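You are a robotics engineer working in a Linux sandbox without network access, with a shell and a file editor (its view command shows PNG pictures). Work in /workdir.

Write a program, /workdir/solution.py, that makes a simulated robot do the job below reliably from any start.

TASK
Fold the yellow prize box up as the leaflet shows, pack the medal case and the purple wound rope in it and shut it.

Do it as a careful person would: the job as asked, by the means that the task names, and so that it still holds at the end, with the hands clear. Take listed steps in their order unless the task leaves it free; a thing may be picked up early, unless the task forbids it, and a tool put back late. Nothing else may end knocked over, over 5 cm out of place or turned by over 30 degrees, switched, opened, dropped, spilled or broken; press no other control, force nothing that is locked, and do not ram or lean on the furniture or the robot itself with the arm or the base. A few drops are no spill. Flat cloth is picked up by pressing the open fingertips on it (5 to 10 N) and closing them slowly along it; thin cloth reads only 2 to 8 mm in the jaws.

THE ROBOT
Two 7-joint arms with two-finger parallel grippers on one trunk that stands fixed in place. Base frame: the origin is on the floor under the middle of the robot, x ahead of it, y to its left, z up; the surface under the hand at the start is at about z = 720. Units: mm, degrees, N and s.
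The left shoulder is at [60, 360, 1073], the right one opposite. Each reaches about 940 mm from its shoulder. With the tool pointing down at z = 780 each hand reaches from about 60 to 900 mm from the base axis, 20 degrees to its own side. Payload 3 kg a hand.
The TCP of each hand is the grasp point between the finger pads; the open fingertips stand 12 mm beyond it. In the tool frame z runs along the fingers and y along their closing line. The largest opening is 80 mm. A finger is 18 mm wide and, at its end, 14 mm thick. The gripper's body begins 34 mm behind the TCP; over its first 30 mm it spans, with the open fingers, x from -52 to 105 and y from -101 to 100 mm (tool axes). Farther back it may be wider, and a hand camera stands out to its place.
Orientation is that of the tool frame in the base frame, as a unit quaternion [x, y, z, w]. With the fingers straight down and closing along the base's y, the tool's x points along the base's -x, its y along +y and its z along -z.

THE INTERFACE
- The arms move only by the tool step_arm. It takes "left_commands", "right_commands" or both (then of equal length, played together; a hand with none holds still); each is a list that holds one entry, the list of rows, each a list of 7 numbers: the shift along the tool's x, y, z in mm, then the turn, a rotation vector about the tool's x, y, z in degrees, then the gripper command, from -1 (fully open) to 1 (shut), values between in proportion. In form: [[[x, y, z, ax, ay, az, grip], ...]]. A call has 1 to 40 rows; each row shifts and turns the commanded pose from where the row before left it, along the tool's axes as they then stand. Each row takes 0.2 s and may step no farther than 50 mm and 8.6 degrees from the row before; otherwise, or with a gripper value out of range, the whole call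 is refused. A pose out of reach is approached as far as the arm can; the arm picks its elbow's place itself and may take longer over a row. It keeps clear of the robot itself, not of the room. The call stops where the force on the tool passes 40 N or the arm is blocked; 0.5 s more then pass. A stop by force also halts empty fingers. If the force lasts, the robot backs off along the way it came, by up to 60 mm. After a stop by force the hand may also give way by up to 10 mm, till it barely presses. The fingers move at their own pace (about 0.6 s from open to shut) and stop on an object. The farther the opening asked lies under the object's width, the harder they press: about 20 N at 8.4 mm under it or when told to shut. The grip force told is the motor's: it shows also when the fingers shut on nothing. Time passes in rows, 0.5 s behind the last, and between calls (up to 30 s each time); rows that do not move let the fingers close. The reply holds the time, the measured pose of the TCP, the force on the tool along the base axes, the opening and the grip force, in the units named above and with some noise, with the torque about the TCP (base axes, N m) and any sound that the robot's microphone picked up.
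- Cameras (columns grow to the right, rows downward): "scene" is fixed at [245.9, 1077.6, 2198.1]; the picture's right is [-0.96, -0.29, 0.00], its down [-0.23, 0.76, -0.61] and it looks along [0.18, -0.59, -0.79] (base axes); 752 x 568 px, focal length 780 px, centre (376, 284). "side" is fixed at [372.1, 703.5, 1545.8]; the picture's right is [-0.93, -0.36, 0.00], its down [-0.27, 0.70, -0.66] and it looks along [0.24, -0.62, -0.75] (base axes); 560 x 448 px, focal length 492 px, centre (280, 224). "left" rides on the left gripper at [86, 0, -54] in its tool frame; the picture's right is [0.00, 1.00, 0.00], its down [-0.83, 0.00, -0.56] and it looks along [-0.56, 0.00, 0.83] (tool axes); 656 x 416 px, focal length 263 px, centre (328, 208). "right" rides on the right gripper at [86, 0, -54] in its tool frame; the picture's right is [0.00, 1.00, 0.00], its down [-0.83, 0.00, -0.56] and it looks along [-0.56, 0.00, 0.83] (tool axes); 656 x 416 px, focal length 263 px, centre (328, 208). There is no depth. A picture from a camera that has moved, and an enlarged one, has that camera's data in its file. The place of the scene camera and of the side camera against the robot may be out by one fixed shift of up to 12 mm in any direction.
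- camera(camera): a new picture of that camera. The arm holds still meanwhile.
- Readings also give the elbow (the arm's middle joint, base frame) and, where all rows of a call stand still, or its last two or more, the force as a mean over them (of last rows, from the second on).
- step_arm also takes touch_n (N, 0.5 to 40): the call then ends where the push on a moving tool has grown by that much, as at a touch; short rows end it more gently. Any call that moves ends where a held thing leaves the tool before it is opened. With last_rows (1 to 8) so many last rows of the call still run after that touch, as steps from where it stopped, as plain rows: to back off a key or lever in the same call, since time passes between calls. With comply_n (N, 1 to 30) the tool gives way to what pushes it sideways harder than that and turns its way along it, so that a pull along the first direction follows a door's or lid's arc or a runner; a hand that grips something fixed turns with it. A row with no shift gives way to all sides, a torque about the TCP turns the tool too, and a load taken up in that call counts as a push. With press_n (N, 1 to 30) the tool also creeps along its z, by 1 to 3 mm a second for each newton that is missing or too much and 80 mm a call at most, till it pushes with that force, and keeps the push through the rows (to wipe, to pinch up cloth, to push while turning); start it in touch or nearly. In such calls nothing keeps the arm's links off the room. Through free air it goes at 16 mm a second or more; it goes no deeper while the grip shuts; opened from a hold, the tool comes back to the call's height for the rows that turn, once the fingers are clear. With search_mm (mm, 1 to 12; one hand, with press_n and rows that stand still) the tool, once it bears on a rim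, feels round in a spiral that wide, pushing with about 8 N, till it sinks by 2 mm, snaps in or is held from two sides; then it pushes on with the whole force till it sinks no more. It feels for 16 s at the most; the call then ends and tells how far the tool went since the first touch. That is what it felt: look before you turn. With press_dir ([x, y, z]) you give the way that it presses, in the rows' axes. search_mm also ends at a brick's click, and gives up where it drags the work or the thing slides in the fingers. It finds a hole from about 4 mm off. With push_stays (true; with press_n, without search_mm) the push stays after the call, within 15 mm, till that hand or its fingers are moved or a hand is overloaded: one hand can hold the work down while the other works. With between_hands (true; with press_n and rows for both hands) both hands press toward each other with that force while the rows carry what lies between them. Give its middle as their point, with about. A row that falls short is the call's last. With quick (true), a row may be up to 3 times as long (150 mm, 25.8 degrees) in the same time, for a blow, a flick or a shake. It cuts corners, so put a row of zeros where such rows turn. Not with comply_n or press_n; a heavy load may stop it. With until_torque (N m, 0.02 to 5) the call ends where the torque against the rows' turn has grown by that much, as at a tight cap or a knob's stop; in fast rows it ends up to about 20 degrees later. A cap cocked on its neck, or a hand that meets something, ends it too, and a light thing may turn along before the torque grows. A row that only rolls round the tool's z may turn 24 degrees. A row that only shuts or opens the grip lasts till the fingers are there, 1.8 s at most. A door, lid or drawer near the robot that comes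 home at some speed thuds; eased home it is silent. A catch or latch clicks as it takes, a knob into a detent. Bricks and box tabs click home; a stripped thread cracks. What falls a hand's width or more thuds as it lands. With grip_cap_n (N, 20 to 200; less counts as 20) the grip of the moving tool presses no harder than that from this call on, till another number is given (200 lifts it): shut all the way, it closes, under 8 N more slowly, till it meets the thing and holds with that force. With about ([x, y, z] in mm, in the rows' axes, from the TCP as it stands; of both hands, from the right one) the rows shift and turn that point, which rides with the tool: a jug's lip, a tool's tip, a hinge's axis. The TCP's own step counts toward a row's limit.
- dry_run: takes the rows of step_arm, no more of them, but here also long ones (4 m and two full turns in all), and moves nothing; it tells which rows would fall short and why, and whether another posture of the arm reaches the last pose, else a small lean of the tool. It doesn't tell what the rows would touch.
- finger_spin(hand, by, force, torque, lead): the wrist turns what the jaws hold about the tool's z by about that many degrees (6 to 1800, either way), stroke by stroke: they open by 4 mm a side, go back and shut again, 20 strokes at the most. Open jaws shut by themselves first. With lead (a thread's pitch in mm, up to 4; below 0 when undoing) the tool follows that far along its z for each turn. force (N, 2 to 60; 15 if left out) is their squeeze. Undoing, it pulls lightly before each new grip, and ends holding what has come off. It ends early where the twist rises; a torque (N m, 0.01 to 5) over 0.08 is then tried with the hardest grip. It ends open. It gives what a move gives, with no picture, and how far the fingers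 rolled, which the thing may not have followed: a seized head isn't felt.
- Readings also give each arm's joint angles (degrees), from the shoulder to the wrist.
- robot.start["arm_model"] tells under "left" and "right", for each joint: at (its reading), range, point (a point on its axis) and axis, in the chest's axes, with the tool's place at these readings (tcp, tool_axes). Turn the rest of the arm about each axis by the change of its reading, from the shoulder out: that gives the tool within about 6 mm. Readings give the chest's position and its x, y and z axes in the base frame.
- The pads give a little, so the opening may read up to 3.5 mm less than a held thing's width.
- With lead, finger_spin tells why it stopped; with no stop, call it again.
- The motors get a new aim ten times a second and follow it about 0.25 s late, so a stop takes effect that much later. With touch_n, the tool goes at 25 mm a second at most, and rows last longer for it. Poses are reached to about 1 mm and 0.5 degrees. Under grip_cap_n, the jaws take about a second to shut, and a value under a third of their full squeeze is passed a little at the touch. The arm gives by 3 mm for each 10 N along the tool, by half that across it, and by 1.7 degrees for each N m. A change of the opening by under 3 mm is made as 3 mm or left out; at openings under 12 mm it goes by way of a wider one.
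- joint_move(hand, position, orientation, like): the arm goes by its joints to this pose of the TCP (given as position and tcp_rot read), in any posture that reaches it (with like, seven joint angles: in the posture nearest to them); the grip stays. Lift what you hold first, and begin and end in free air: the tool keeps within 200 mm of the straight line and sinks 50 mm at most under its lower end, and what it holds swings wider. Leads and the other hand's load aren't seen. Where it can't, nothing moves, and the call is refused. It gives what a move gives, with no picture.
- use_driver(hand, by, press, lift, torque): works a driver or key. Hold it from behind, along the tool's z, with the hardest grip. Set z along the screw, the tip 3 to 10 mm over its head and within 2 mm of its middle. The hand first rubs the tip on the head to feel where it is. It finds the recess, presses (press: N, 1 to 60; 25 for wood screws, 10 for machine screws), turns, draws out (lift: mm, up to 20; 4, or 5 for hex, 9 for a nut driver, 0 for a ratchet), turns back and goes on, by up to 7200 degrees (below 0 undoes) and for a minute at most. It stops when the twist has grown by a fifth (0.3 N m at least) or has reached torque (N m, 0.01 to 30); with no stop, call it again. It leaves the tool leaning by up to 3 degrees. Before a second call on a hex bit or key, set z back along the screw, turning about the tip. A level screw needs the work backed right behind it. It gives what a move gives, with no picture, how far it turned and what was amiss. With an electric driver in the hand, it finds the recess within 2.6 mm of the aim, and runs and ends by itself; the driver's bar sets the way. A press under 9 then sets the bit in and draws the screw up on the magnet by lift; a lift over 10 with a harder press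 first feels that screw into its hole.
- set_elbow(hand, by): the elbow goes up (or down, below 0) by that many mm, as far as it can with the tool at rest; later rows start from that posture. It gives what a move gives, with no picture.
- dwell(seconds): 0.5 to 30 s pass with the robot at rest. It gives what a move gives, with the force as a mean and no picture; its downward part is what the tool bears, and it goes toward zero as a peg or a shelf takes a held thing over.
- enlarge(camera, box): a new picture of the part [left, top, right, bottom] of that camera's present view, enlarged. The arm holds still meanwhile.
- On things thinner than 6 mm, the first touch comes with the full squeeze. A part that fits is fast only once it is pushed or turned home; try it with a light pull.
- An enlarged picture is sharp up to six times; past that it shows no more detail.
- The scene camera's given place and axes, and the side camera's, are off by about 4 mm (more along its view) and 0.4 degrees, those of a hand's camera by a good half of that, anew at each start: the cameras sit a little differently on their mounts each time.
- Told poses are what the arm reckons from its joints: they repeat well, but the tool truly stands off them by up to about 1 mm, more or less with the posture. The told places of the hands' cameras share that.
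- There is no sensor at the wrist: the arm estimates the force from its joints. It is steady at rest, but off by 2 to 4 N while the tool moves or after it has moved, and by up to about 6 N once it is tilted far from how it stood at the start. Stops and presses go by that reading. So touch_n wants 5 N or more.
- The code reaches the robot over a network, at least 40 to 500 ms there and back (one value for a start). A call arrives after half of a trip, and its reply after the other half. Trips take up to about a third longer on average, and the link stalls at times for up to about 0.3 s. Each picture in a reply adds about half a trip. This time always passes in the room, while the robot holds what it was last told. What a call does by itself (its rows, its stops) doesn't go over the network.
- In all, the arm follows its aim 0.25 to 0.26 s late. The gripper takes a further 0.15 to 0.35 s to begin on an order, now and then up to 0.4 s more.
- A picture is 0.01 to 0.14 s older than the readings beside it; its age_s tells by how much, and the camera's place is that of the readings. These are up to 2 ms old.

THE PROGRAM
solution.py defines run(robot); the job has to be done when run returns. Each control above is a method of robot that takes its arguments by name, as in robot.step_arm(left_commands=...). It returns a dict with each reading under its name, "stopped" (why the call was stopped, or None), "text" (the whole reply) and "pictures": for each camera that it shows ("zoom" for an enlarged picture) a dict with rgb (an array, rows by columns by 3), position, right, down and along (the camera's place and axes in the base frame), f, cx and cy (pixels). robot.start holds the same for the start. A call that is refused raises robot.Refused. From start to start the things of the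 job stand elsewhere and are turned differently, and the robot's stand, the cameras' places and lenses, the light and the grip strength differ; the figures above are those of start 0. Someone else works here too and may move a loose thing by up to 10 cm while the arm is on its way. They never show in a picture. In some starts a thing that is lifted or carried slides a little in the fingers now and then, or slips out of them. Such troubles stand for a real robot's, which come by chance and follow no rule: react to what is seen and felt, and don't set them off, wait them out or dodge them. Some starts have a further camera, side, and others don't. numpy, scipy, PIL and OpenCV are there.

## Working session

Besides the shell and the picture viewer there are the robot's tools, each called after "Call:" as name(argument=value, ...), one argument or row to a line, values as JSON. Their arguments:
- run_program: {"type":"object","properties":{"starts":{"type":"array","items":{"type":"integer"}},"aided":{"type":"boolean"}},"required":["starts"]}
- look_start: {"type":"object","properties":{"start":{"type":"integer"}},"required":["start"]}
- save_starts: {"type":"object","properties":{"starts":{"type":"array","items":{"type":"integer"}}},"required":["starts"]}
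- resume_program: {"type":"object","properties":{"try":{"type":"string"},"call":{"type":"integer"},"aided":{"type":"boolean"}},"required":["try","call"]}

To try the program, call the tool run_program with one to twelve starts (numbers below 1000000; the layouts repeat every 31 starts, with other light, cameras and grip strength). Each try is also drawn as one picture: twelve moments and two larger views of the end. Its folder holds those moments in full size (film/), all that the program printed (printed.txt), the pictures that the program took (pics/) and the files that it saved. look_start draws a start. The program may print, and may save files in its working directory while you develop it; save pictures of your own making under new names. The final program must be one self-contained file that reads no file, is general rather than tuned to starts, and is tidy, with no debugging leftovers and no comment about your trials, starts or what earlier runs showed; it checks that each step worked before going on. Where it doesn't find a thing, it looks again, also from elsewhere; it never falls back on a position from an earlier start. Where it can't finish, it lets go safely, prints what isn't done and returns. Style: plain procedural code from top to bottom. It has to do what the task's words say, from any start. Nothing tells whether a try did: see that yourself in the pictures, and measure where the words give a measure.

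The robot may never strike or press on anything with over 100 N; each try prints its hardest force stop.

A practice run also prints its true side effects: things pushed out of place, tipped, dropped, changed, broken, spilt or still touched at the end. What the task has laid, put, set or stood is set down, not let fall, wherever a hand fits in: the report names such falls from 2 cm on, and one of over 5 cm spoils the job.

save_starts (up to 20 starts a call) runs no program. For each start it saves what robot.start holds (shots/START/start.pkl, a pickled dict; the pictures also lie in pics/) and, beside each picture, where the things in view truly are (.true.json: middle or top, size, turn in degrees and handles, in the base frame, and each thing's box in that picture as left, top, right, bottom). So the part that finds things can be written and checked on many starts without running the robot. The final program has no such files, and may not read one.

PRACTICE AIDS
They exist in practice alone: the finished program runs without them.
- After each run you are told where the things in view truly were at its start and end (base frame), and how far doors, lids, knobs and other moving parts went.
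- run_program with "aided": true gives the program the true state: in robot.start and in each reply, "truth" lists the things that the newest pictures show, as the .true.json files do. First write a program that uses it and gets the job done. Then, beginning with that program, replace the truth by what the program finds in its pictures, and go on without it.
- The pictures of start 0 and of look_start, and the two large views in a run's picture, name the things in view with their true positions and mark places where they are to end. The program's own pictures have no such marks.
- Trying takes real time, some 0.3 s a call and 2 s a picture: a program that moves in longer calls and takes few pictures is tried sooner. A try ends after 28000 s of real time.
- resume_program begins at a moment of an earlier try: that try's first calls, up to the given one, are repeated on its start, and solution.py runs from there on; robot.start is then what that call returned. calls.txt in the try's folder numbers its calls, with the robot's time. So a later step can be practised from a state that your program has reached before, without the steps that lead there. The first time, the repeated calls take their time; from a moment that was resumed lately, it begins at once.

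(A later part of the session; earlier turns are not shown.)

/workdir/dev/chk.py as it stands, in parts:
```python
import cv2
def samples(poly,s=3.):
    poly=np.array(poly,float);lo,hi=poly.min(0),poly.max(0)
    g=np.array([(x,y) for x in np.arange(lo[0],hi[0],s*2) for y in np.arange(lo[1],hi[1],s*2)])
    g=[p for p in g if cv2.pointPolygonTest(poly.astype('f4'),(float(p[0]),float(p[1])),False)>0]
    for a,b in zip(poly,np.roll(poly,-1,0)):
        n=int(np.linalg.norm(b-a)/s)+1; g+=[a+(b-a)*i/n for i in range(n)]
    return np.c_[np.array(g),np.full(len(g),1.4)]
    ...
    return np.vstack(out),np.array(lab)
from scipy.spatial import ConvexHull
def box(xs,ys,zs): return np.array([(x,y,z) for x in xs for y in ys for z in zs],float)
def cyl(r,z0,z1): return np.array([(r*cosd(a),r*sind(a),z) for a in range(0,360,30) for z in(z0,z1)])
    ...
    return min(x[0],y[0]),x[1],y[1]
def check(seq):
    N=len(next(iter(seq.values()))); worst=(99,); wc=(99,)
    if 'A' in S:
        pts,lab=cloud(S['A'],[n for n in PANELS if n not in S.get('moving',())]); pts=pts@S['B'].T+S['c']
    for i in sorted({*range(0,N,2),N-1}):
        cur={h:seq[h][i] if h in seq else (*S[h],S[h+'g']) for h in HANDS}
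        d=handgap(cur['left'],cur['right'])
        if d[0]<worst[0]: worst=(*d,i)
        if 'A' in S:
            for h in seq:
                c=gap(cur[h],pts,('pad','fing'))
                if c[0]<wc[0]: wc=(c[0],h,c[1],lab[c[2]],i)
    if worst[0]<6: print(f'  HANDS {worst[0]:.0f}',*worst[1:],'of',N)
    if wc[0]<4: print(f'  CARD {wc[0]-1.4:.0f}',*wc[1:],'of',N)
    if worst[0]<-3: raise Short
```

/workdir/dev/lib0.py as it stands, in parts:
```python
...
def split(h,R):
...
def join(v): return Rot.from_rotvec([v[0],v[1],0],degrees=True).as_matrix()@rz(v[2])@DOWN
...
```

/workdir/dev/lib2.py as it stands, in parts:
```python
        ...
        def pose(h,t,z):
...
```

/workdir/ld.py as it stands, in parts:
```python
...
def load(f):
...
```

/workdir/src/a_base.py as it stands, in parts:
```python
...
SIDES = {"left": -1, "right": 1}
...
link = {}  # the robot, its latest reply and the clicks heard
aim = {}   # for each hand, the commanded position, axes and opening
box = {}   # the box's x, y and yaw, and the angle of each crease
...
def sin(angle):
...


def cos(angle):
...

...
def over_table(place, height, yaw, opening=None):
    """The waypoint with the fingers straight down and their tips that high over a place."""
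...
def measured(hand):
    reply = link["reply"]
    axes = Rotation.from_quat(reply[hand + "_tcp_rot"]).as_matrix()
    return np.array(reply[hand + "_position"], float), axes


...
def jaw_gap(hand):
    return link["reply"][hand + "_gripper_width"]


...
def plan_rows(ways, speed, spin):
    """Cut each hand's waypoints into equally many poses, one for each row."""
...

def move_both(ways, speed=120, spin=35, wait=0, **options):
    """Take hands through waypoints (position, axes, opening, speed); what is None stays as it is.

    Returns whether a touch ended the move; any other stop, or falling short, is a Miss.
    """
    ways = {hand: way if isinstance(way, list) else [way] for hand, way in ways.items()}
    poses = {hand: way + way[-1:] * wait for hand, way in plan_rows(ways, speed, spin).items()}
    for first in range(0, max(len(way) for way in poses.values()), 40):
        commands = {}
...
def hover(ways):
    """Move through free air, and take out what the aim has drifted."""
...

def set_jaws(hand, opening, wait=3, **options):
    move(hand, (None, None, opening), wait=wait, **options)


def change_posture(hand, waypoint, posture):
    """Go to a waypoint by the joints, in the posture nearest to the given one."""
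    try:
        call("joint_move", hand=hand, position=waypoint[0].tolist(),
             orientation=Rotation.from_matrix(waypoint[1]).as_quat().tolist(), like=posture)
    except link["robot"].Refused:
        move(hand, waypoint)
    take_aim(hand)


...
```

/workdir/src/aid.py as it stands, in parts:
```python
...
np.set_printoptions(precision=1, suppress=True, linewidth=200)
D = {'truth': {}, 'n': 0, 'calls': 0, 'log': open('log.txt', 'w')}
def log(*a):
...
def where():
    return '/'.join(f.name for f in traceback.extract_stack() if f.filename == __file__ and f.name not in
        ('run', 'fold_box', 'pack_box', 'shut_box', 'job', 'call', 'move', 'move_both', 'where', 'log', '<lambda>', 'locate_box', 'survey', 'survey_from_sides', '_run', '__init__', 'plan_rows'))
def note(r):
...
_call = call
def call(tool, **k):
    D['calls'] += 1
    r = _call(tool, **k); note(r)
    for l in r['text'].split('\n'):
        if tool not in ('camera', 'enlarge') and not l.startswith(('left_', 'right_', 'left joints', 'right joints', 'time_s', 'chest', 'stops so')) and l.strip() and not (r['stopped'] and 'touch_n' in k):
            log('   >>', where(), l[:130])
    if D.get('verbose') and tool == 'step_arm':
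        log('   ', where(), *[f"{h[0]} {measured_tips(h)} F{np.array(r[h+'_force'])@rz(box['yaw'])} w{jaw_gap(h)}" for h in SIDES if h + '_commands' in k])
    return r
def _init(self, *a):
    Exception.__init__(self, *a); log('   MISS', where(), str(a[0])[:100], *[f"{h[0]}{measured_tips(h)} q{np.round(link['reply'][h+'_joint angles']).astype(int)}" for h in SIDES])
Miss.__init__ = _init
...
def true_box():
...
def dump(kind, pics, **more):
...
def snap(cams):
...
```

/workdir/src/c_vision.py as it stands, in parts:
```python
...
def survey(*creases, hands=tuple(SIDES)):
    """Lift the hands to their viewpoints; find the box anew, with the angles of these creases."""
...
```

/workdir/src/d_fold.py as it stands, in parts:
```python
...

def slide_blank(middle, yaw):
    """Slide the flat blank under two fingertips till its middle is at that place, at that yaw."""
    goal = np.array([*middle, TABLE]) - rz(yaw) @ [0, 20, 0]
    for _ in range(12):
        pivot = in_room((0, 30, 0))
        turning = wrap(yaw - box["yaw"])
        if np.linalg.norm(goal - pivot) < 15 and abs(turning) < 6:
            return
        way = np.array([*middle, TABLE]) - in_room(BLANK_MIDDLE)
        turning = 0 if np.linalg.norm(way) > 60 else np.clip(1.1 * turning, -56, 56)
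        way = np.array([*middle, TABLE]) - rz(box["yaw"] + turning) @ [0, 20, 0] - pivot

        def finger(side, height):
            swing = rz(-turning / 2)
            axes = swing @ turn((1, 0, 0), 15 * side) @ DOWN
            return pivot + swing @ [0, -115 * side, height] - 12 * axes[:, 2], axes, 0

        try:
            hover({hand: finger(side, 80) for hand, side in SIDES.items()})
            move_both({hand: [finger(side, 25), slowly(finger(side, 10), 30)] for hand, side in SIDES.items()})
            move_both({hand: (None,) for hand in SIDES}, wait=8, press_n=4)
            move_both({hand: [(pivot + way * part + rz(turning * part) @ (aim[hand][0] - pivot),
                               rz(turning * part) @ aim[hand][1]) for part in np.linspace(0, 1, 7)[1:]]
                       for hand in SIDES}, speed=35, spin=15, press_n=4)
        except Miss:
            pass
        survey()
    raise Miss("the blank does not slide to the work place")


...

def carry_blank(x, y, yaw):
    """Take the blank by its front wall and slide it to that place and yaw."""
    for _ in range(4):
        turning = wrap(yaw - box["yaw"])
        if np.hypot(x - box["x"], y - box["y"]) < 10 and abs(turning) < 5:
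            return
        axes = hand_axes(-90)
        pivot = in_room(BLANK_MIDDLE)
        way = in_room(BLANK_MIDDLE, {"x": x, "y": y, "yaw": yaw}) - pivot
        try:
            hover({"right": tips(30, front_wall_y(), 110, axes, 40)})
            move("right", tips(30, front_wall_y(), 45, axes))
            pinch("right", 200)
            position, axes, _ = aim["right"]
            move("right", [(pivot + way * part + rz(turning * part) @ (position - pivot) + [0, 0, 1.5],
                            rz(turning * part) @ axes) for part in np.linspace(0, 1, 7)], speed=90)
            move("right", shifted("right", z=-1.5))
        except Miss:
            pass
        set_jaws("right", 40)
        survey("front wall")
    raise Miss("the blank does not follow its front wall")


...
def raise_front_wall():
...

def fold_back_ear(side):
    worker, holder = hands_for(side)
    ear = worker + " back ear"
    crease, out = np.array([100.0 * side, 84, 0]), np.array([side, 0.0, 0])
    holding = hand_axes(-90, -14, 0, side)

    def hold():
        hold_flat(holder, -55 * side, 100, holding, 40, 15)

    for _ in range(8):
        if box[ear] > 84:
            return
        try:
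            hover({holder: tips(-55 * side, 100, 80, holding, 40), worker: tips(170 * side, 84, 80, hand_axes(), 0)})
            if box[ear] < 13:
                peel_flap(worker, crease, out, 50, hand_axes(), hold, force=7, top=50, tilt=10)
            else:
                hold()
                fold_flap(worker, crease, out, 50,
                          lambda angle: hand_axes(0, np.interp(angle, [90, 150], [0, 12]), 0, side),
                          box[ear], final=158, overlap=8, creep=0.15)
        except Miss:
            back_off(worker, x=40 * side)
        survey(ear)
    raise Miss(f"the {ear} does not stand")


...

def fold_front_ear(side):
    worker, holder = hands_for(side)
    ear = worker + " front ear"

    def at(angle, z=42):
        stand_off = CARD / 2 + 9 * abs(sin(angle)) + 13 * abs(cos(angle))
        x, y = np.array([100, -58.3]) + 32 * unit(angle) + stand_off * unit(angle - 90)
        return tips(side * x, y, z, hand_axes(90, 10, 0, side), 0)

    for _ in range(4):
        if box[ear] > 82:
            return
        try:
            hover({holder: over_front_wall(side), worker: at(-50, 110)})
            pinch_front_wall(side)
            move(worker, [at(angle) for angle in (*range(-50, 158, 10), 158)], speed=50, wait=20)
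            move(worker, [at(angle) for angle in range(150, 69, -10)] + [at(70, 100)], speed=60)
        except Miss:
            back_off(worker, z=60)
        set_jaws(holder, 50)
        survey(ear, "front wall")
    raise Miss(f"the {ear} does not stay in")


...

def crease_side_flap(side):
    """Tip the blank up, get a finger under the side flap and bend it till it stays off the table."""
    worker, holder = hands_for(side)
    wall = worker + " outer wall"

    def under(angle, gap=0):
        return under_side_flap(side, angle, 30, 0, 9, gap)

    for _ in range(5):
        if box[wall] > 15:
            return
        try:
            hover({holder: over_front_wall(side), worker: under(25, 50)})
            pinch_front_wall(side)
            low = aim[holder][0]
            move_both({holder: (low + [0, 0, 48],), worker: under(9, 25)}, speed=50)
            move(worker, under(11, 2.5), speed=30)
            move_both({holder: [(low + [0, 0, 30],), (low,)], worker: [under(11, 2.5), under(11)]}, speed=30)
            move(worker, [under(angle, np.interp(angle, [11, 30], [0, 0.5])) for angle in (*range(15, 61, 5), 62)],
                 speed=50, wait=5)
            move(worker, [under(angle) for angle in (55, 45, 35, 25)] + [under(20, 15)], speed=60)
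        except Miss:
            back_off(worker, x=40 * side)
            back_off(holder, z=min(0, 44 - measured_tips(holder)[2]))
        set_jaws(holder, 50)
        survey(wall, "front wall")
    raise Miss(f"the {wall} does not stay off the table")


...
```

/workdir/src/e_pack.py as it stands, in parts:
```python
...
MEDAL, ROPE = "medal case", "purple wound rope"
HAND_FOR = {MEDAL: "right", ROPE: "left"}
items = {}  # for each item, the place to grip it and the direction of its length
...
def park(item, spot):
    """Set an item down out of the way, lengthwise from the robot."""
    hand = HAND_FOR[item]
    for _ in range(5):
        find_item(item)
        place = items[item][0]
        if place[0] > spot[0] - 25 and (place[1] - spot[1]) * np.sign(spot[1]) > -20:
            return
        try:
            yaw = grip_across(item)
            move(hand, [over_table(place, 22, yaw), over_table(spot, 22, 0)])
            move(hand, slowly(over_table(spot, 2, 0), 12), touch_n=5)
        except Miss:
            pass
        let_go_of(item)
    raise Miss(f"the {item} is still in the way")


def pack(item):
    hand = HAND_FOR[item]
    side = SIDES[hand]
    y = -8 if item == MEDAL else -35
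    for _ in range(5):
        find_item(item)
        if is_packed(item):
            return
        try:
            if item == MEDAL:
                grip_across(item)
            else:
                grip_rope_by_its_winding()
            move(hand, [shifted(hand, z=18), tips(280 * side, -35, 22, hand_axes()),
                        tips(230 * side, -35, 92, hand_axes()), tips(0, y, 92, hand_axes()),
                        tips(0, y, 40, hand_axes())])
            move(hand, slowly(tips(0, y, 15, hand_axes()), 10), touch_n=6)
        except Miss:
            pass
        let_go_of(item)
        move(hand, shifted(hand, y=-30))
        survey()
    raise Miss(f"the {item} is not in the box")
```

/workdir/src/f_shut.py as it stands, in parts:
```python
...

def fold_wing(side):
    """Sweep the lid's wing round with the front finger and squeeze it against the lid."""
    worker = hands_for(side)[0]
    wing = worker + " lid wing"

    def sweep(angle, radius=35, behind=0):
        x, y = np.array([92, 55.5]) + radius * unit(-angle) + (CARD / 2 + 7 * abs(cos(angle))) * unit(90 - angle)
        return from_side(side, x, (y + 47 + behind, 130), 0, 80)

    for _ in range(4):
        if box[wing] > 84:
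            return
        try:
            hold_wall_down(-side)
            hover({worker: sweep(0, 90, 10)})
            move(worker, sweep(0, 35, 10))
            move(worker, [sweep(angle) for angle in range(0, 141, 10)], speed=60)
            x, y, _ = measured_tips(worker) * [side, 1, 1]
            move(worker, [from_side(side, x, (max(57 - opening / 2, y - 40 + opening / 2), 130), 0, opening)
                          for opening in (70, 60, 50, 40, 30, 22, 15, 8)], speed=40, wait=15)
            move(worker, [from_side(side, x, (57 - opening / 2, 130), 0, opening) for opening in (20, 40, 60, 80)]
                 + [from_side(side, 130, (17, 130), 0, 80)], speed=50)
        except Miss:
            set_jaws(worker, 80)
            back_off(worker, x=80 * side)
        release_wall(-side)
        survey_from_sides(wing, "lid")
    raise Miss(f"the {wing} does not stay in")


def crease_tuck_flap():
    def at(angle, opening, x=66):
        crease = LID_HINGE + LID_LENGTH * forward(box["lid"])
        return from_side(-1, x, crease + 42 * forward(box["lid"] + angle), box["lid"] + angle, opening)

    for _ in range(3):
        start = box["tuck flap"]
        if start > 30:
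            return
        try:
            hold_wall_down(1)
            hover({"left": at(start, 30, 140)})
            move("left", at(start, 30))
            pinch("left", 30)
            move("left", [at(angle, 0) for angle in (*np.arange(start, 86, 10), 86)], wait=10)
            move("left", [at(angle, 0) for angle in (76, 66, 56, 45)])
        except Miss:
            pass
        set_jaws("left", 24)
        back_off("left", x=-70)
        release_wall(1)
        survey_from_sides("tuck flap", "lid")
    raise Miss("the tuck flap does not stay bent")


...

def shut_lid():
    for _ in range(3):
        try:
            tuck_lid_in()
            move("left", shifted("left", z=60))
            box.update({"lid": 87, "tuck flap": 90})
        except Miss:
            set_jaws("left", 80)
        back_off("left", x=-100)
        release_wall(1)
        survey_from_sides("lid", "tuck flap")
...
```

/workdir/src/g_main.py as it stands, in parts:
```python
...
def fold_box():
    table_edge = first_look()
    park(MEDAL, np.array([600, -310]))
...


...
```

View /workdir/runs/092_start18/film.png

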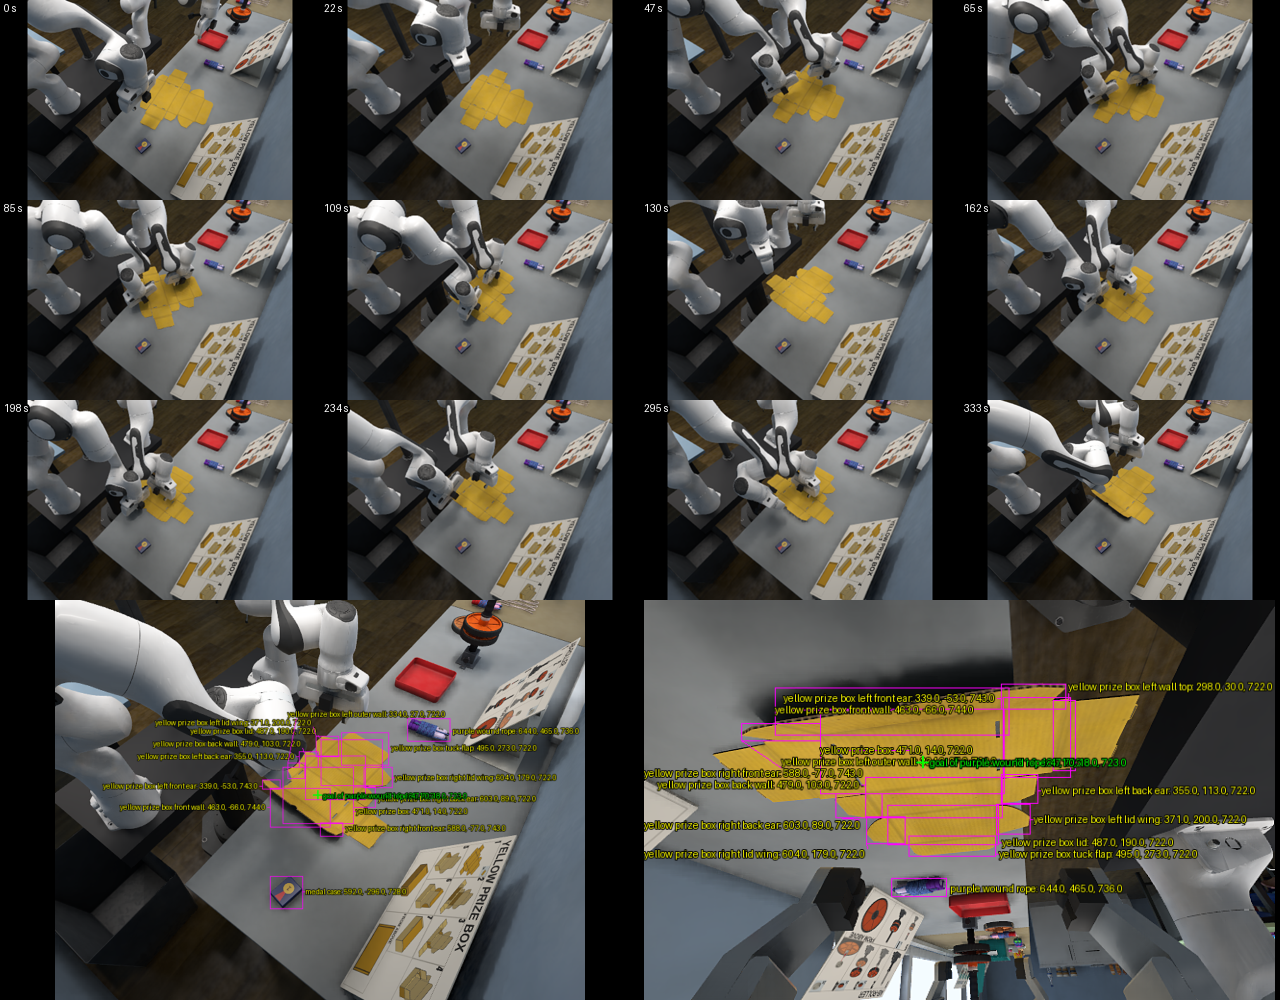

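```bash
cd /workdir; python3 - <<'E'
s=open('src/aid.py').read()
s=s.replace('''    r = _call(tool, **k); note(r)
''','''    r = _call(tool, **k); note(r)
    pickle.dump((D['calls'], where(), tool, k, {a: b for a, b in r.items() if a not in ('pictures', 'truth')}, dict(box), dict(aim)), D['rec']); D['rec'].flush()
''').replace("'log': open('log.txt', 'w')}","'log': open('log.txt', 'w'), 'rec': open('rec.pkl', 'wb')}").replace("'__init__', 'plan_rows'","'_init', 'dump', 'plan_rows', 'stay'")
s=s.replace("l[:130])","l.replace('approached as far as the arm can: ','').replace('the force on the tool passed its limit','')[:110].split('(the read')[0])").replace("str(a[0])[:100]","str(a[0])[:40]")
open('src/aid.py','w').write(s)
E
sed -i 's/^UPRIGHT_POSTURE.*/UPRIGHT_POSTURE = [0, -15, 30, 140, 10, 57, -35]/' src/a_base.py
cat > src/t1.py <<'E'
def probe(hand, way):
    poses = plan_rows({hand: way}, 50, 35)[hand][:40]; p, R, _ = aim[hand]; rows = []
    for q, Q, g in poses:
        rows.append([*(R.T @ (q - p)).tolist(), *Rotation.from_matrix(R.T @ Q).as_rotvec(degrees=True).tolist(), 1.0]); p, R = q, Q
    r = link['robot'].dry_run(**{hand + '_commands': [rows]}); D['calls'] += 1
    import re
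    m = re.search(r'row (\d+)', r['text']); 
    return r['text'][:150], poses[int(m.group(1)) - 1][0] if m else None
def job(robot):
    snap(SIDES); box.update(true_box()); survey()
    log([link['reply'][h + '_joint angles'] for h in SIDES])
    for yaw in (0, 90, -90):
        for y in (-130, 0):
            hover({'left': over_table((450, 350), 300, 0), 'right': over_table((520, y), 60, yaw, 0)})
            log(yaw, y, link['reply']['right_joint angles'])
            for z in (0, 50):
                log('   ', z, *probe('right', [over_table((520, y), z, yaw), over_table((220, y), z, yaw)]))
    survey(); raise_front_wall()
E
./b src/aid.py src/truth.py src/t1.py
```

```text
(no output)
```

Call:
resume_program(
  try="runs/092_start18",
  call=83,
  aided=true,
)

```text
start 18: the program ran to its end; ended at 251 s after 69 calls; force stops 3, the hardest at 40 N; side effects: none; picture: runs/093_start18/film.png
truly, at the start (base frame, mm): yellow prize box middle [506.0, 49.0, 721.0], turned -82.0 degrees; medal case middle [592.0, -296.0, 728.0], turned 169.0 degrees; yellow prize box inside top [510.0, 50.0, 723.0], turned -82.0 degrees; purple wound rope middle [644.0, 465.0, 736.0], turned -83.0 degrees; yellow prize box right inner wall middle [534.0, -159.0, 721.0], turned to 0.0 degrees (shut 90.0, open 0.0); yellow prize box right wall top middle [529.0, -123.0, 721.0], turned to 0.0 degrees (shut 90.0, open 0.0); yellow prize box right outer wall middle [524.0, -86.0, 721.0], turned to -0.0 degrees (shut 90.0, open 0.0); yellow prize box right front ear middle [436.0, -86.0, 721.0], turned to -0.0 degrees (shut 90.0, open 0.0); yellow prize box right back ear middle [609.0, -63.0, 721.0], turned to 0.0 degrees (shut 90.0, open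 0.0); yellow prize box left inner wall middle [479.0, 258.0, 721.0], turned to 0.0 degrees (shut 90.0, open 0.0); yellow prize box left wall top middle [484.0, 222.0, 721.0], turned to 0.0 degrees (shut 90.0, open 0.0); yellow prize box right lid wing middle [696.0, -43.0, 721.0], turned to 0.0 degrees (shut 90.0, open 0.0); yellow prize box left back ear middle [577.0, 184.0, 721.0], turned to 0.0 degrees (shut 90.0, open 0.0); yellow prize box left outer wall middle [488.0, 185.0, 721.0], turned to -0.0 degrees (shut 90.0, open 0.0); yellow prize box front wall middle [418.0, 38.0, 721.0], turned to 0.0 degrees (shut 90.0, open 0.0); yellow prize box left lid wing middle [666.0, 188.0, 721.0], turned to 0.0 degrees (shut 90.0, open 0.0)
truly, at the end (base frame, mm): yellow prize box middle [474.0, 46.0, 722.0], turned -9.0 degrees; medal case middle [592.0, -296.0, 728.0], turned 169.0 degrees; yellow prize box inside top [474.0, 50.0, 723.0], turned -9.0 degrees; purple wound rope middle [644.0, 465.0, 736.0], turned -83.0 degrees; yellow prize box front wall middle [464.0, -16.0, 754.0], turned to 76.0 degrees (shut 90.0, open 0.0); yellow prize box left front ear middle [341.0, 1.0, 752.0], turned to -3.0 degrees (shut 90.0, open 0.0); yellow prize box back wall middle [487.0, 134.0, 722.0], turned to 0.0 degrees (shut 90.0, open 0.0); yellow prize box left back ear middle [364.0, 152.0, 722.0], turned to 0.8 degrees (shut 90.0, open 0.0); yellow prize box left outer wall middle [338.0, 67.0, 722.0], turned to -0.0 degrees (shut 90.0, open 0.0); yellow prize box lid middle [501.0, 221.0, 722.0], turned to 0.0 degrees (shut 90.0, open 0.0); yellow prize box left lid wing middle [385.0, 238.0, 722.0], turned to 0.3 degrees (shut 90.0, open 0.0); yellow prize box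 right front ear middle [587.0, -36.0, 752.0], turned to -3.0 degrees (shut 90.0, open 0.0); yellow prize box left wall top middle [302.0, 73.0, 721.0], turned to 0.0 degrees (shut 90.0, open 0.0); yellow prize box left inner wall middle [266.0, 78.0, 721.0], turned to -0.1 degrees (shut 90.0, open 0.0); yellow prize box tuck flap middle [513.0, 304.0, 722.0], turned to 0.1 degrees (shut 90.0, open 0.0); yellow prize box right back ear middle [610.0, 114.0, 722.0], turned to 0.1 degrees (shut 90.0, open 0.0)
truly, parts that move: yellow prize box right inner wall turns from 90 (shut) to 0 (open) degrees: 0 at the start, 0 to 0 on the way, -0 at the end; yellow prize box right wall top turns from 90 (shut) to 0 (open) degrees: 0 at the start, 0 to 0.2 on the way, 0.2 at the end; yellow prize box right outer wall turns from 90 (shut) to 0 (open) degrees: -0 at the start, -0 to 0.1 on the way, -0 at the end; yellow prize box right front ear turns from 90 (shut) to 0 (open) degrees: -0 at the start, -13 to 0.2 on the way, -3 at the end; yellow prize box right back ear turns from 90 (shut) to 0 (open) degrees: 0 at the start, 0 to 0.1 on the way, 0.1 at the end; yellow prize box left inner wall turns from 90 (shut) to 0 (open) degrees: 0 at the start, -0.1 to 0 on the way, -0.1 at the end; yellow prize box left wall top turns from 90 (shut) to 0 (open) degrees: 0 at the start, 0 to 0.2 on the way, 0 at the end; yellow prize box right lid wing turns from 90 (shut) to 0 (open) degrees: 0 at the start, 0 to 0.3 on the way, 0.3 at the end
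FAILED the left hand fell short
```

```bash
cd /workdir; cat $(ls -d runs/* | tail -1)/log.txt | cut -c1-230
```

```text
   7   138  (468.6,9.7,-4.3)  tilt 0
   7   138 [[1.5, -39.5, 19.6, 156.2, 14.1, 62.3, -49.8], [8.9, -28.2, 27.8, 146.7, 14.9, 59.7, -34.0]]
   8   141 0 -130 [5.1, 26.4, 18.8, 132.6, -21.6, 23.6, 42.1]
   9   141     0 every row is in reach None
  10   141     50 every row is in reach None
  11   143 0 0 [16.5, 34.4, 20.6, 118.2, -22.6, 30.9, 53.2]
  12   143     0 every row is in reach None
  13   143     50 every row is in reach None
  14   146 90 -130 [-14.1, 31.8, 36.2, 131.0, -40.6, 28.3, -35.0]
  15   146     0 every row is in reach None
  16   146     50 every row is in reach None
  17   148 90 0 [1.8, 39.8, 35.5, 116.5, -39.7, 36.1, -25.8]
  18   148     0 every row is in reach None
  19   148     50 every row is in reach None
  20   154 -90 -130 [29.5, 24.8, -2.6, 133.3, 2.7, 22.0, 114.6]
  21   154     0 every row is in reach None
  22   154     50 every row is in reach None
  23   156 -90 0 [57.4, 34.1, -18.5, 118.3, 20.5, 30.7, 114.1]
  24   156     0 every row is in reach None
  25   156     50 every row is in reach None
  31   166  (468.6,9.7,-4.3)  tilt 0
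  51   206 raise_front_wall (469.3,10.4,-4.5) fw16 tilt 0
  55   222    >> raise_front_wall/fold_flap stopped in row 29 (left hand):  at 40 N 
  55   222    MISS raise_front_wall/fold_flap stopped in row 29 (left hand): the force l[ 5.7 39.5  5.1] q[ 15  36  18 133   2   8 -67] r[-42.  -22.4  33.6] q[   5   38   40  129  100    0 -151]
  62   230 raise_front_wall (470.6,27.4,-6.4) fw70 tilt 0
  66   246    >> raise_front_wall/fold_flap right hand out of reach, row 20 (row 20: the arm would meet the other arm; short by 4.0 mm and 0.0 degrees)
  66   246    >> raise_front_wall/fold_flap stopped in row 21 (left hand):  at 40 N 
  66   246    MISS raise_front_wall/fold_flap stopped in row 21 (left hand): the force l[ 6.9 38.   4.9] q[ 14  35  18 134   5   8 -73] r[-42.7 -15.9  32.7] q[   1   47   46  117  132  -10 -186]
  69   251    >> raise_front_wall/hover right hand out of reach, row 4 (row 4: joint 5, 6 at its end (1 is at the shoulder); short by 21.0 mm and 4.0 
  69   251    MISS raise_front_wall/hover the left hand fell short l[-48.3 113.9 218.4] q[  3 -11  26 150  18  38 -66] r[-55.5 -82.1 198.5] q[ -17   27   61  119  163  -33 -204]
  69   251 FAILED the left hand fell short
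```

```bash
cd /workdir; cat > emu.py <<'E'
import pickle,numpy as np
from scipy.spatial.transform import Rotation as Rot
np.set_printoptions(precision=0,suppress=True,linewidth=200)
AM=pickle.load(open('/workdir/shots/18/start.pkl','rb'))['arm_model']
AM={h:{k:np.array(v,float) for k,v in AM[h].items() if k in('point','axis','at','range','tcp','tool_axes')} for h in('left','right')}
def rod(a,t):
    K=np.array([[0,-a[2],a[1]],[a[2],0,-a[0]],[-a[1],a[0],0]]); return np.eye(3)+np.sin(t)*K+(1-np.cos(t))*K@K
def fk(h,q):
    m=AM[h];R=np.eye(3);t=np.zeros(3);pts=[];ax=[]
    for i in range(7):
        p=m['point'][i];pts.append(R@p+t+[0,0,1073]);ax.append(R@m['axis'][i])
        Q=rod(m['axis'][i],np.radians(q[i]-m['at'][i])); t=R@(p-Q@p)+t;R=R@Q
    return R@m['tcp']+t+[0,0,1073],R@m['tool_axes'].T,np.array(pts),np.array(ax)
def rv(R):
    v=np.array([R[2,1]-R[1,2],R[0,2]-R[2,0],R[1,0]-R[0,1]])/2; return v
def step(h,q,p,R,W=np.ones(7),rest=None,k=0,it=3):
    q=np.array(q,float); rg=AM[h]['range']
    for i in range(it):
        a,B,pts,ax=fk(h,q); J=np.r_[np.cross(ax,a-pts).T/1000,ax.T]; e=np.r_[(p-a)/1000,rv(R@B.T)]
        Wi=W.copy()
        for _ in range(2):
            Jp=(J*Wi).T@np.linalg.inv((J*Wi)@J.T+1e-6*np.eye(6)); dq=np.degrees(Jp@e)
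            if k and i==0: dq+=(np.eye(7)-Jp@J)@(k*(rest-q))
            bad=((q+dq<rg[:,0])|(q+dq>rg[:,1]))
            if not bad.any(): break
            Wi[bad]=1e-4
        q=np.clip(q+np.clip(dq,-15,15),rg[:,0],rg[:,1])
    return q
def recs(f):
    f=open(f,'rb');out=[]
    while 1:
        try: out.append(pickle.load(f))
        except EOFError: return out
if __name__=='__main__':
    import sys
    Rr=recs(sys.argv[1])
    for a,b in zip(Rr,Rr[1:]):
        if b[2]!='step_arm' or b[4]['stopped'] or 'press_n' in b[3]: continue
        for h in('left','right'):
            if h+'_commands' not in b[3]: continue
            q0=np.array(a[4][h+'_joint angles']);q1=np.array(b[4][h+'_joint angles'])
            if abs(q1-q0).max()<12: continue
            p,R,_,_=fk(h,q0);q=q0
            for r in b[3][h+'_commands'][0]:
                p=p+R@r[:3];R=R@Rot.from_rotvec(r[3:6],degrees=True).as_matrix(); q=step(h,q,p,R)
            print(b[0],h[0],len(b[3][h+'_commands'][0]),q0,q1,'err',q-q1)
E
python3 emu.py runs/093_start18/rec.pkl
```

```text
8 l 10 [  2. -40.  20. 156.  14.  62. -50.] [-22. -27.  23. 150.  12.  56.  -8.] err [ 0.  0. -0. -0.  0.  0. -0.]
8 r 10 [  9. -28.  28. 147.  15.  60. -34.] [  5.  26.  19. 133. -22.  24.  42.] err [-3.  1.  3. -0. -3.  0.  2.]
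11 r 5 [  5.  26.  19. 133. -22.  24.  42.] [ 16.  34.  21. 118. -23.  31.  53.] err [ 1. -0. -1. -0.  1. -0. -0.]
14 r 13 [ 16.  34.  21. 118. -23.  31.  53.] [-14.  32.  36. 131. -41.  28. -35.] err [ 0. -0.  0. -0.  0.  0. -0.]
17 r 5 [-14.  32.  36. 131. -41.  28. -35.] [  2.  40.  36. 116. -40.  36. -26.] err [-1.  0.  1. -0. -0.  0.  0.]
20 r 24 [  2.  40.  36. 116. -40.  36. -26.] [ 30.  25.  -3. 133.   3.  22. 115.] err [-5. -0.  5.  0. -5. -0.  4.]
23 r 5 [ 30.  25.  -3. 133.   3.  22. 115.] [ 57.  34. -18. 118.  20.  31. 114.] err [-5. -1.  5.  0. -5. -1.  4.]
27 l 20 [-22. -27.  23. 150.  12.  56.  -8.] [  2. -40.  20. 157.  14.  62. -50.] err [-0.  0. -0. -0.  0.  0.  0.]
27 r 20 [ 68.  26. -30. 119.  20.  39. 114.] [ 70. -29. -30. 147. -16.  60.  -8.] err [-0.  0.  0. -0.  0.  0. -0.]
32 l 12 [  3. -39.  19. 156.  13.  62. -49.] [ 14.  29.  22. 133.   1.  14. -62.] err [-1.  0.  1.  0. -1. -0.  1.]
32 r 12 [  9. -28.  28. 147.  15.  59. -34.] [  4.  18.  24. 150. -26.  16.  56.] err [-3.  1.  3. -0. -4.  0.  3.]
33 r 5 [  4.  18.  24. 150. -26.  16.  56.] [ 13.  29.  12. 145. -40.   9.  67.] err [ 1. -0. -1.  0.  2. -0. -1.]
41 r 9 [-21.  31.  35. 152. -41.  -4.  54.] [ 11.  30.  13. 144. -42.   9.  69.] err [ 1. -0. -1.  0.  1. -0. -1.]
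46 l 5 [ 18.  37.  18. 130.  -2.   8. -61.] [  9.  18.  28. 135.   4.  23. -62.] err [ 0. -1. -0. -0.  1.  1. -0.]
46 r 5 [-18.  31.  32. 152. -44.  -5.  57.] [-62.  27.  79. 157. -35.  13.  52.] err [ 0.  0. -0. -0. -1.  0.  1.]
47 l 10 [  9.  18.  28. 135.   4.  23. -62.] [  0. -40.  21. 156.  15.  63. -50.] err [-2. -0.  1. -0.  1.  0. -1.]
47 r 10 [-62.  27.  79. 157. -35.  13.  52.] [-79.  47. 124. 145. -40.  71.  10.] err [-1. -1.  1. -0.  1. -1. -0.]
52 l 11 [  2. -40.  20. 156.  14.  62. -50.] [ 10.  22.  24. 137.   6.  17. -68.] err [-1.  0.  1. -0. -1. -0.  1.]
52 r 11 [  9. -28.  28. 147.  15.  60. -34.] [  22.    7.    9.  152.   83.   23. -134.] err [ 0. -0. -1.  0. -0.  1.  0.]
53 l 16 [ 10.  22.  24. 137.   6.  17. -68.] [ 15.  36.  18. 133.   2.   7. -67.] err [ 0.  1. -0. -0.  0. -1. -1.]
54 r 7 [  22.    7.    9.  152.   83.   23. -133.] [  23.   28.   10.  140.  106.   21. -159.] err [-0.  0.  0. -0. -1. -0.  0.]
57 l 5 [ 15.  36.  18. 133.   2.   8. -67.] [  7.  15.  28. 138.   8.  23. -69.] err [ 0. -0. -0.  0.  0.  0. -0.]
57 r 5 [   2.   34.   38.  134.  102.    3. -155.] [  -2.   10.   44.  146.   73.   14. -115.] err [-1.  0.  1. -0. -0.  0.  0.]
58 l 10 [  7.  15.  28. 138.   8.  23. -69.] [  0. -40.  21. 156.  15.  63. -50.] err [-1. -0.  1.  0.  1.  0. -1.]
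58 r 10 [  -2.   10.   44.  146.   73.   14. -115.] [ -8. -34.  43. 146.  25.  63. -42.] err [ 0.  0. -0.  0. -0. -0.  0.]
63 l 10 [  2. -39.  19. 156.  14.  62. -50.] [  9.  21.  23. 138.   9.  18. -74.] err [-1. -0.  1.  0. -1. -0.  1.]
63 r 10 [  9. -28.  28. 147.  15.  59. -34.] [  23.    8.   12.  151.   87.   21. -132.] err [ 0. -0. -1.  0. -0.  0.  0.]
64 l 16 [  9.  21.  23. 138.   9.  18. -74.] [ 14.  35.  18. 134.   5.   8. -73.] err [ 0.  1. -0. -0.  1. -1. -1.]
65 r 7 [  23.    7.   12.  151.   87.   21. -132.] [  26.   23.   14.  139.  102.   16. -146.] err [ 0.  0.  0. -0.  0. -0.  0.]
68 l 5 [ 14.  35.  18. 134.   5.   8. -73.] [  6.  14.  27. 138.  10.  24. -74.] err [ 1. -0. -0. -0.  0.  0. -0.]
68 r 5 [  -5.   44.   47.  123.  129.   -8. -186.] [ -23.   44.   71.  125.  129.  -23. -186.] err [ 1. -1. -1. -1.  4.  1. -3.]
69 l 10 [  6.  14.  27. 138.  10.  24. -74.] [  3. -11.  26. 150.  18.  38. -66.] err [ -5. -30.  -5.   6.  -3.  25.  12.]
69 r 10 [ -23.   44.   71.  125.  129.  -23. -186.] [ -17.   27.   61.  119.  163.  -33. -204.] err [ -7. -14.  11.  -7.   1.  -0.  18.]
```

```bash
cd /workdir; cat > mock.py <<'E'
import sys,glob,traceback,numpy as np,cv2
from emu import *
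from scipy.optimize import least_squares
from scipy.spatial import ConvexHull
G={'__name__':'sol'}
exec(compile(''.join(open(f).read() for f in sorted(glob.glob('/workdir/src/[a-g]_*.py'))),'sol','exec'),G)
H={'np':np,'cv2':cv2,'sind':G['sin'],'cosd':G['cos'],'ConvexHull':ConvexHull}
_s=open('/workdir/dev/chk.py').read(); exec(_s[_s.index('def samples'):_s.index('SAM=')]+_s[_s.index('def box('):_s.index('def check')],H)
SAM={n:H['samples'](p[3],4) for n,p in G['PANELS'].items()}
def caps(h,q):
    p,R,P,A=fk(h,q); z=R[:,2]; w=P[5]-A[5]*((P[5]-P[4])@A[5]); j7=p-z*((p-w)@z)
    fore=w-A[4]*np.sign((w-P[3])@A[4])*384
    return [(fore,w,50),(w-A[5]*75,w+A[5]*75,42),(j7-z*45,j7+z*100,47),(P[3],fore,60),(P[1],P[3],60)]
T=np.linspace(0,1,12)[:,None]
def armgap(ql,qr):
    return min((np.linalg.norm((a+(b-a)*T)[:,None]-(c+(d-c)*T)[None],axis=2).min()-r-s,i,j) for i,(a,b,r) in enumerate(caps('left',ql)[:4]) for j,(c,d,s) in enumerate(caps('right',qr)[:4]))
SKIP=('run','fold_box','pack_box','shut_box','call','move','move_both','<lambda>','stay','set_jaws','pinch','hover','rise','hold','change_posture')
def where(): return '/'.join(f.name for f in traceback.extract_stack() if f.filename=='sol' and f.name not in SKIP)
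class Robot:
    class Refused(Exception): pass
    def __init__(s):
        s.q={'left':np.array([4.4,-25.1,4.8,149.1,2.3,55.8,7.3]),'right':np.array([50.3,10.9,-23.1,118.4,5.5,51.7,24.1])}
        s.pose={h:fk(h,s.q[h])[:2] for h in s.q}; s.g={h:80 for h in s.q}; s.rep=[]; s.t=0; s.start=s.reply(); s.start['arm_model']=pickle.load(open('/workdir/shots/18/start.pkl','rb'))['arm_model']
    def reply(s,text=''):
        r={'stopped':None,'text':text}; w=where()
        for h in s.q:
            p,R=s.pose[h]; r[h+'_position']=p; r[h+'_tcp_rot']=Rot.from_matrix(R).as_quat(); r[h+'_joint angles']=s.q[h]; r[h+'_force']=np.zeros(3)
            r[h+'_gripper_width']=max(s.g[h],(57 if h=='left' else 51) if 'pack' in w or 'park' in w else 2.5)
        return r
    def judge(s,hands):
        w=where()
        if not s.rep or s.rep[-1][0]!=w: s.rep.append([w,{}])
        m=s.rep[-1][1]
        def low(k,v,*more):
            if k not in m or v<m[k][0]: m[k]=(v,*more)
        low('arm',*armgap(s.q['left'],s.q['right']))
        ps={h:(*s.pose[h],s.g[h]) for h in s.q}
        if np.linalg.norm(ps['left'][0]-ps['right'][0])<330: low('hand',*H['handgap'](ps['left'],ps['right']))
        b=G['box']; pl=G['folded'](b); pts=[G['in_room'](SAM[n]@pl[n][0].T+pl[n][1]) for n in SAM]; lab=np.repeat(list(SAM),[len(x) for x in pts]); pts=np.vstack(pts)
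        for h in hands:
            rg=AM[h]['range']; d=np.minimum(s.q[h]-rg[:,0],rg[:,1]-s.q[h]); low('lim',d.min(),h[0],d.argmin()+1)
            p,R,P,_=fk(h,s.q[h]); low('err',-np.linalg.norm(p-s.pose[h][0]),h[0]); low('elb',abs(P[3][1]),h[0])
            c=H['gap'](ps[h],pts,('pad','fing')); low('card',c[0],h[0],c[1],lab[c[2]])
            for k,(v,e) in H['parts'](round(s.g[h]/4)*4).items():
                if k[:3] not in('pad','fin'): low('table',(v@R[2]).min()+p[2]-720,h[0],k)
            for a,b_,r in caps(h,s.q[h])[:3]:
                low('table',min(a[2],b_[2])-r-720,h[0],'arm'); low('far',-(max(a[0],b_[0])+r),h[0]); low('near',min(a[0],b_[0])-r if r!=50 else 999,h[0])
        m['q']={h[0]:s.q[h].round().astype(int).tolist() for h in s.q}
    def step_arm(s,**k):
        hs=[h for h in s.q if h+'_commands' in k]; N=len(k[hs[0]+'_commands'][0]); assert N<=40
        for i in range(N):
            for h in hs:
                r=k[h+'_commands'][0][i]; p,R=s.pose[h]; assert np.linalg.norm(r[:3])<=50 and np.linalg.norm(r[3:6])<=8.6,(r,where())
                s.pose[h]=(p+R@r[:3],R@Rot.from_rotvec(r[3:6],degrees=True).as_matrix()); s.g[h]=(1-r[6])*40
                s.q[h]=step(h,s.q[h],*s.pose[h])
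            if i%2==0 or i==N-1: s.judge(hs)
        s.t+=N*.2+.8
        return s.reply('click' if k.get('press_n')==30 else '')
    def joint_move(s,hand,position,orientation,like):
        R=Rot.from_quat(orientation).as_matrix(); rg=AM[hand]['range']
        def f(q):
            a,B,_,_=fk(hand,q); return np.r_[a-position,Rot.from_matrix(B@R.T).as_rotvec(degrees=True)*3,(q-like)*.01]
        s.q[hand]=least_squares(f,np.clip(like,rg[:,0]+5,rg[:,1]-5),bounds=(rg[:,0]+3,rg[:,1]-3)).x; s.pose[hand]=(np.array(position),R); s.t+=2
        return s.reply()
    def report(s,pat=''):
        for w,m in s.rep:
            bad=[f"{k}={m[k][0]:.0f}:"+','.join(map(str,m[k][1:])) for k,t in(('arm',15),('hand',8),('lim',6),('err',-1.5),('elb',260),('card',4),('table',8),('far',-770),('near',170)) if k in m and m[k][0]<t]
            if bad or (pat and pat in w): print(w,*bad,m['q'] if pat and pat in w else '')
        print('time',round(s.t))
def setup(x0,start=(520,50,-82)):
    box=G['box']; r=Robot(); G['connect'](r); box.update(zip(('x','y','yaw'),start))
    def locate_box(hands,creases):
        f=[x for x,_ in traceback.walk_stack(None) if x.f_code.co_filename=='sol' and not x.f_code.co_name.startswith('survey')]
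        if not f: return
        n=f[0].f_code.co_name; L=f[0].f_locals
        if n=='slide_blank': box['yaw']+=L['turning']; c=L['pivot']+L['way']-G['rz'](box['yaw'])@[0,30,0]; box.update(x=c[0],y=c[1])
        elif n=='carry_blank': box.update(x=L['x'],y=L['y'],yaw=L['yaw'])
        elif n in('raise_front_wall','fold_back_ear'): box[creases[0]]=18 if box[creases[0]]<5 else 88 if 'wall' in n else 93
        elif n in('fold_front_ear','fold_wing'): box[creases[0]]=91
        elif n=='crease_side_flap': box[creases[0]]=23
        elif n=='crease_tuck_flap': box['tuck flap']=43
        elif n=='shut_lid': box['lid']+=3
    G['locate_box']=locate_box; G['first_look']=lambda:x0
    G['items'].update({G['MEDAL']:(np.array([550.,-200]),40),G['ROPE']:(np.array([560.,320]),70)}); seen={}
    def find_item(item):
        seen[item]=seen.get(item,0)+1
        if seen[item]==2: G['items'][item]=(np.array([600.,-310] if item==G['MEDAL'] else [610.,405]),0)
        if seen[item]<4: G['hover']({G['HAND_FOR'][item]:G['over_table'](G['items'][item][0],150,0,80)})
    G['find_item']=find_item; G['is_packed']=lambda item:seen[item]>3
    return r
if __name__=='__main__':
    print(armgap([14,35,18,134,5,8,-73],[1,47,46,117,132,-10,-186]),armgap([15,36,18,133,2,8,-67],[5,38,40,129,100,0,-151]))
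    r=setup(int(sys.argv[1]))
    try: G['fold_box'](); G['pack_box'](); G['shut_box']()
    except Exception: traceback.print_exc()
    r.report(*sys.argv[2:])
E
time python3 mock.py 345
```

```text
(np.float64(7.567195181276986), 1, 1) (np.float64(34.172607976147546), 1, 0)
park/grip_across elb=250:r 
park/grip_across/shut_on elb=250:r 
park elb=253:r 
time 283Traceback (most recent call last):
  File "/workdir/mock.py", line 94, in <module>
    try: G['fold_box'](); G['pack_box'](); G['shut_box']()
         ~~~~~~~~~~~~~^^
  File "sol", line 960, in fold_box
  File "sol", line 346, in slide_blank
sol.Miss: the blank does not slide to the work place

real	0m6.282s
user	0m6.219s
sys	0m0.156s
```

```bash
cd /workdir; sed -i 's/traceback.walk_stack(None)/traceback.walk_stack(sys._getframe())/' mock.py; time python3 mock.py 345 | cut -c1-200
```

```text
(np.float64(7.567195181276986), 1, 1) (np.float64(34.172607976147546), 1, 0)
park/grip_across elb=250:r 
park/grip_across/shut_on elb=250:r 
park elb=253:r 
slide_blank elb=236:r 
raise_front_wall/peel_flap/hold_flat hand=7:block,body elb=259:l 
raise_front_wall/peel_flap hand=6:block,body 
raise_front_wall/fold_flap elb=242:r 
carry_blank lim=2:r,7 elb=170:r 
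carry_blank/survey lim=0:r,7 elb=184:r 
fold_back_ear/survey elb=238:r 
fold_back_ear/survey elb=236:l 
fold_front_ear arm=-12:1,1 elb=246:r 
fold_front_ear/pinch_front_wall elb=241:r 
fold_front_ear elb=241:r near=169:l 
fold_front_ear/survey elb=257:r 
crease_side_flap elb=260:l table=7:r,body 
crease_side_flap/survey elb=259:l 
crease_side_flap/pinch_front_wall elb=241:r 
crease_side_flap elb=241:r table=7:l,body 
crease_side_flap/survey elb=257:r 
build_first_side/raise_back_wall err=-8:l elb=120:l far=-794:l 
build_first_side/roll_side_wall hand=8:body,body elb=257:r card=1:r,body,right inner wall 
build_first_side/withdraw hand=8:body,body elb=120:l 
build_first_side/latch_side_wall elb=155:r 
build_first_side elb=183:r card=-27:r,link7,tuck flap 
build_first_side/withdraw elb=183:r 
build_second_side/roll_side_wall card=1:l,body,left inner wall 
build_second_side/latch_side_wall elb=183:l 
build_second_side/withdraw elb=223:l 
pack elb=236:r card=-2:r,body,right inner wall 
pack/let_go_of elb=236:r card=-2:r,body,right inner wall 
pack elb=260:r 
pack elb=226:l card=-2:l,body,left wall top 
pack/let_go_of elb=226:l card=-2:l,body,left wall top 
pack elb=256:l 
fold_wing/hold_wall_down card=-5:l,body,left lid wing 
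fold_wing card=-24:r,body,right lid wing 
fold_wing/release_wall card=-5:l,body,left lid wing 
fold_wing card=-24:l,body,left lid wing 
shut_lid/tuck_lid_in card=3:l,carr-,left wall top 
shut_lid/press_lid elb=233:l 
time 773
real	0m14.204s
user	0m14.266s
sys	0m0.123s
```

```bash
cd /workdir; cat > gaps.py <<'E'
from mock import *
for r in recs(sys.argv[1]+'/rec.pkl'):
    if r[0] in map(int,sys.argv[2:]):
        y=r[4]; ps=[(np.array(y[h+'_position']),Rot.from_quat(y[h+'_tcp_rot']).as_matrix(),y[h+'_gripper_width']) for h in('left','right')]
        print(r[0],r[1],H['handgap'](*ps),armgap(y['left_joint angles'],y['right_joint angles']),y['left_force'],y['right_force'],y['text'].split('\n')[-1][:300] if y['stopped'] else '', y['stopped'])
E
python3 gaps.py runs/093_start18 53 54 55 65 66; ls runs/093_start18/film; grep -h "box \[" runs/045*/printed.txt | head -5
```

```text
53 raise_front_wall/hold_flat (99, '', '') (np.float64(167.14027739399532), 1, 1) [-3.8, 3.5, 15.2] [0.5, -0.2, 0.4]  None
54 raise_front_wall/fold_flap (np.float64(91.15245353428224), '', 'block') (np.float64(129.93408828807085), 1, 0) [-3.5, 3.4, 14.8] [-0.2, -0.6, 0.6]  None
55 raise_front_wall/fold_flap (np.float64(13.903480039784434), 'block', 'block') (np.float64(31.627052624402992), 1, 0) [0.5, 2.6, 1.8] [0.3, -0.2, 2.1] stopped in row 29 (left hand): the force on the tool passed its limit at 40 N (the readings are from after the stop); the commanded pose is now the measured one stopped in row 29 (left hand): the force on the tool passed its limit at 40 N (the readings are from after the stop); the commanded pose is now the measured one
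65 raise_front_wall/fold_flap (np.float64(62.096226086017886), 'block', 'block') (np.float64(91.88122039943099), 1, 1) [-4.8, 3.4, 15.2] [0.8, -1.0, 1.0]  None
66 raise_front_wall/fold_flap (np.float64(15.368363785767595), 'block', 'block') (np.float64(9.554504454757833), 1, 1) [1.0, 0.9, -0.7] [-1.4, -1.0, 6.0] stopped in row 21 (left hand): the force on the tool passed its limit at 40 N (the readings are from after the stop); the commanded pose is now the measured one stopped in row 21 (left hand): the force on the tool passed its limit at 40 N (the readings are from after the stop); the commanded pose is now the measured one
00_0s.png
01_22s.png
02_41s.png
03_58s.png
04_79s.png
05_98s.png
06_116s.png
07_137s.png
08_163s.png
09_191s.png
10_226s.png
11_251s.png
 [] t=110 box [476.3 -19.6] -1.8 tilt 0 front=18
 [125] t=124 box [477.5 -19.4] -1.4 tilt 0 front=124
 [140] t=126 box [477.6 -19.5] -1.4 tilt 0 fearL=-6 fearR=-6 front=138
 [156] t=128 box [479.  -17.4] -0.5 tilt 0 fearL=-28 fearR=-28 front=148
 [done] t=142 box [479.2 -16.8] -0.2 tilt 0 bearL=1 fearL=-16 fearR=-16 front=88
```

```bash
cd /workdir; python3 - <<'E'
import pickle,numpy as np,cv2
from emu import *
ims=[]
for s in range(31):
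    d=pickle.load(open(f'shots/{s}/start.pkl','rb')); p=d['pictures']['scene']
    def pr(P):
        v=P-p['position']; z=v@p['along']; return int(p['cx']+p['f']*(v@p['right'])/z),int(p['cy']+p['f']*(v@p['down'])/z)
    im=p['rgb'].copy(); ok=True
    for h in('left','right'):
        q=d[h+'_joint angles']; a,R,P,A=fk(h,q); w=P[5]-A[5]*((P[5]-P[4])@A[5])
        u=pr(w); ok&=80<u[0]<670 and 80<u[1]<490
        cv2.line(im,pr(w),pr(w+A[5]*130),(255,0,0),2); cv2.line(im,pr(w),pr(w-A[5]*130),(0,0,255),2)
    if ok and abs(p['right'][1])>.5: ims.append(im); print(s,end=' ')
print(AM['left']['axis'],AM['right']['axis'])
cv2.imwrite('pics/a.png',np.hstack(ims[:2])[:,:,::-1])
E
```

```text
24 [[ 0.  0. -1.]
 [ 0.  1.  0.]
 [ 0. -0. -1.]
 [ 0.  1.  0.]
 [-1.  0.  1.]
 [ 0.  1. -0.]
 [-0.  0.  1.]] [[ 0.  0.  1.]
 [-0.  1.  0.]
 [-0. -0.  1.]
 [-0.  1. -0.]
 [ 1.  0. -1.]
 [-0.  1. -0.]
 [ 0.  0. -1.]]
```

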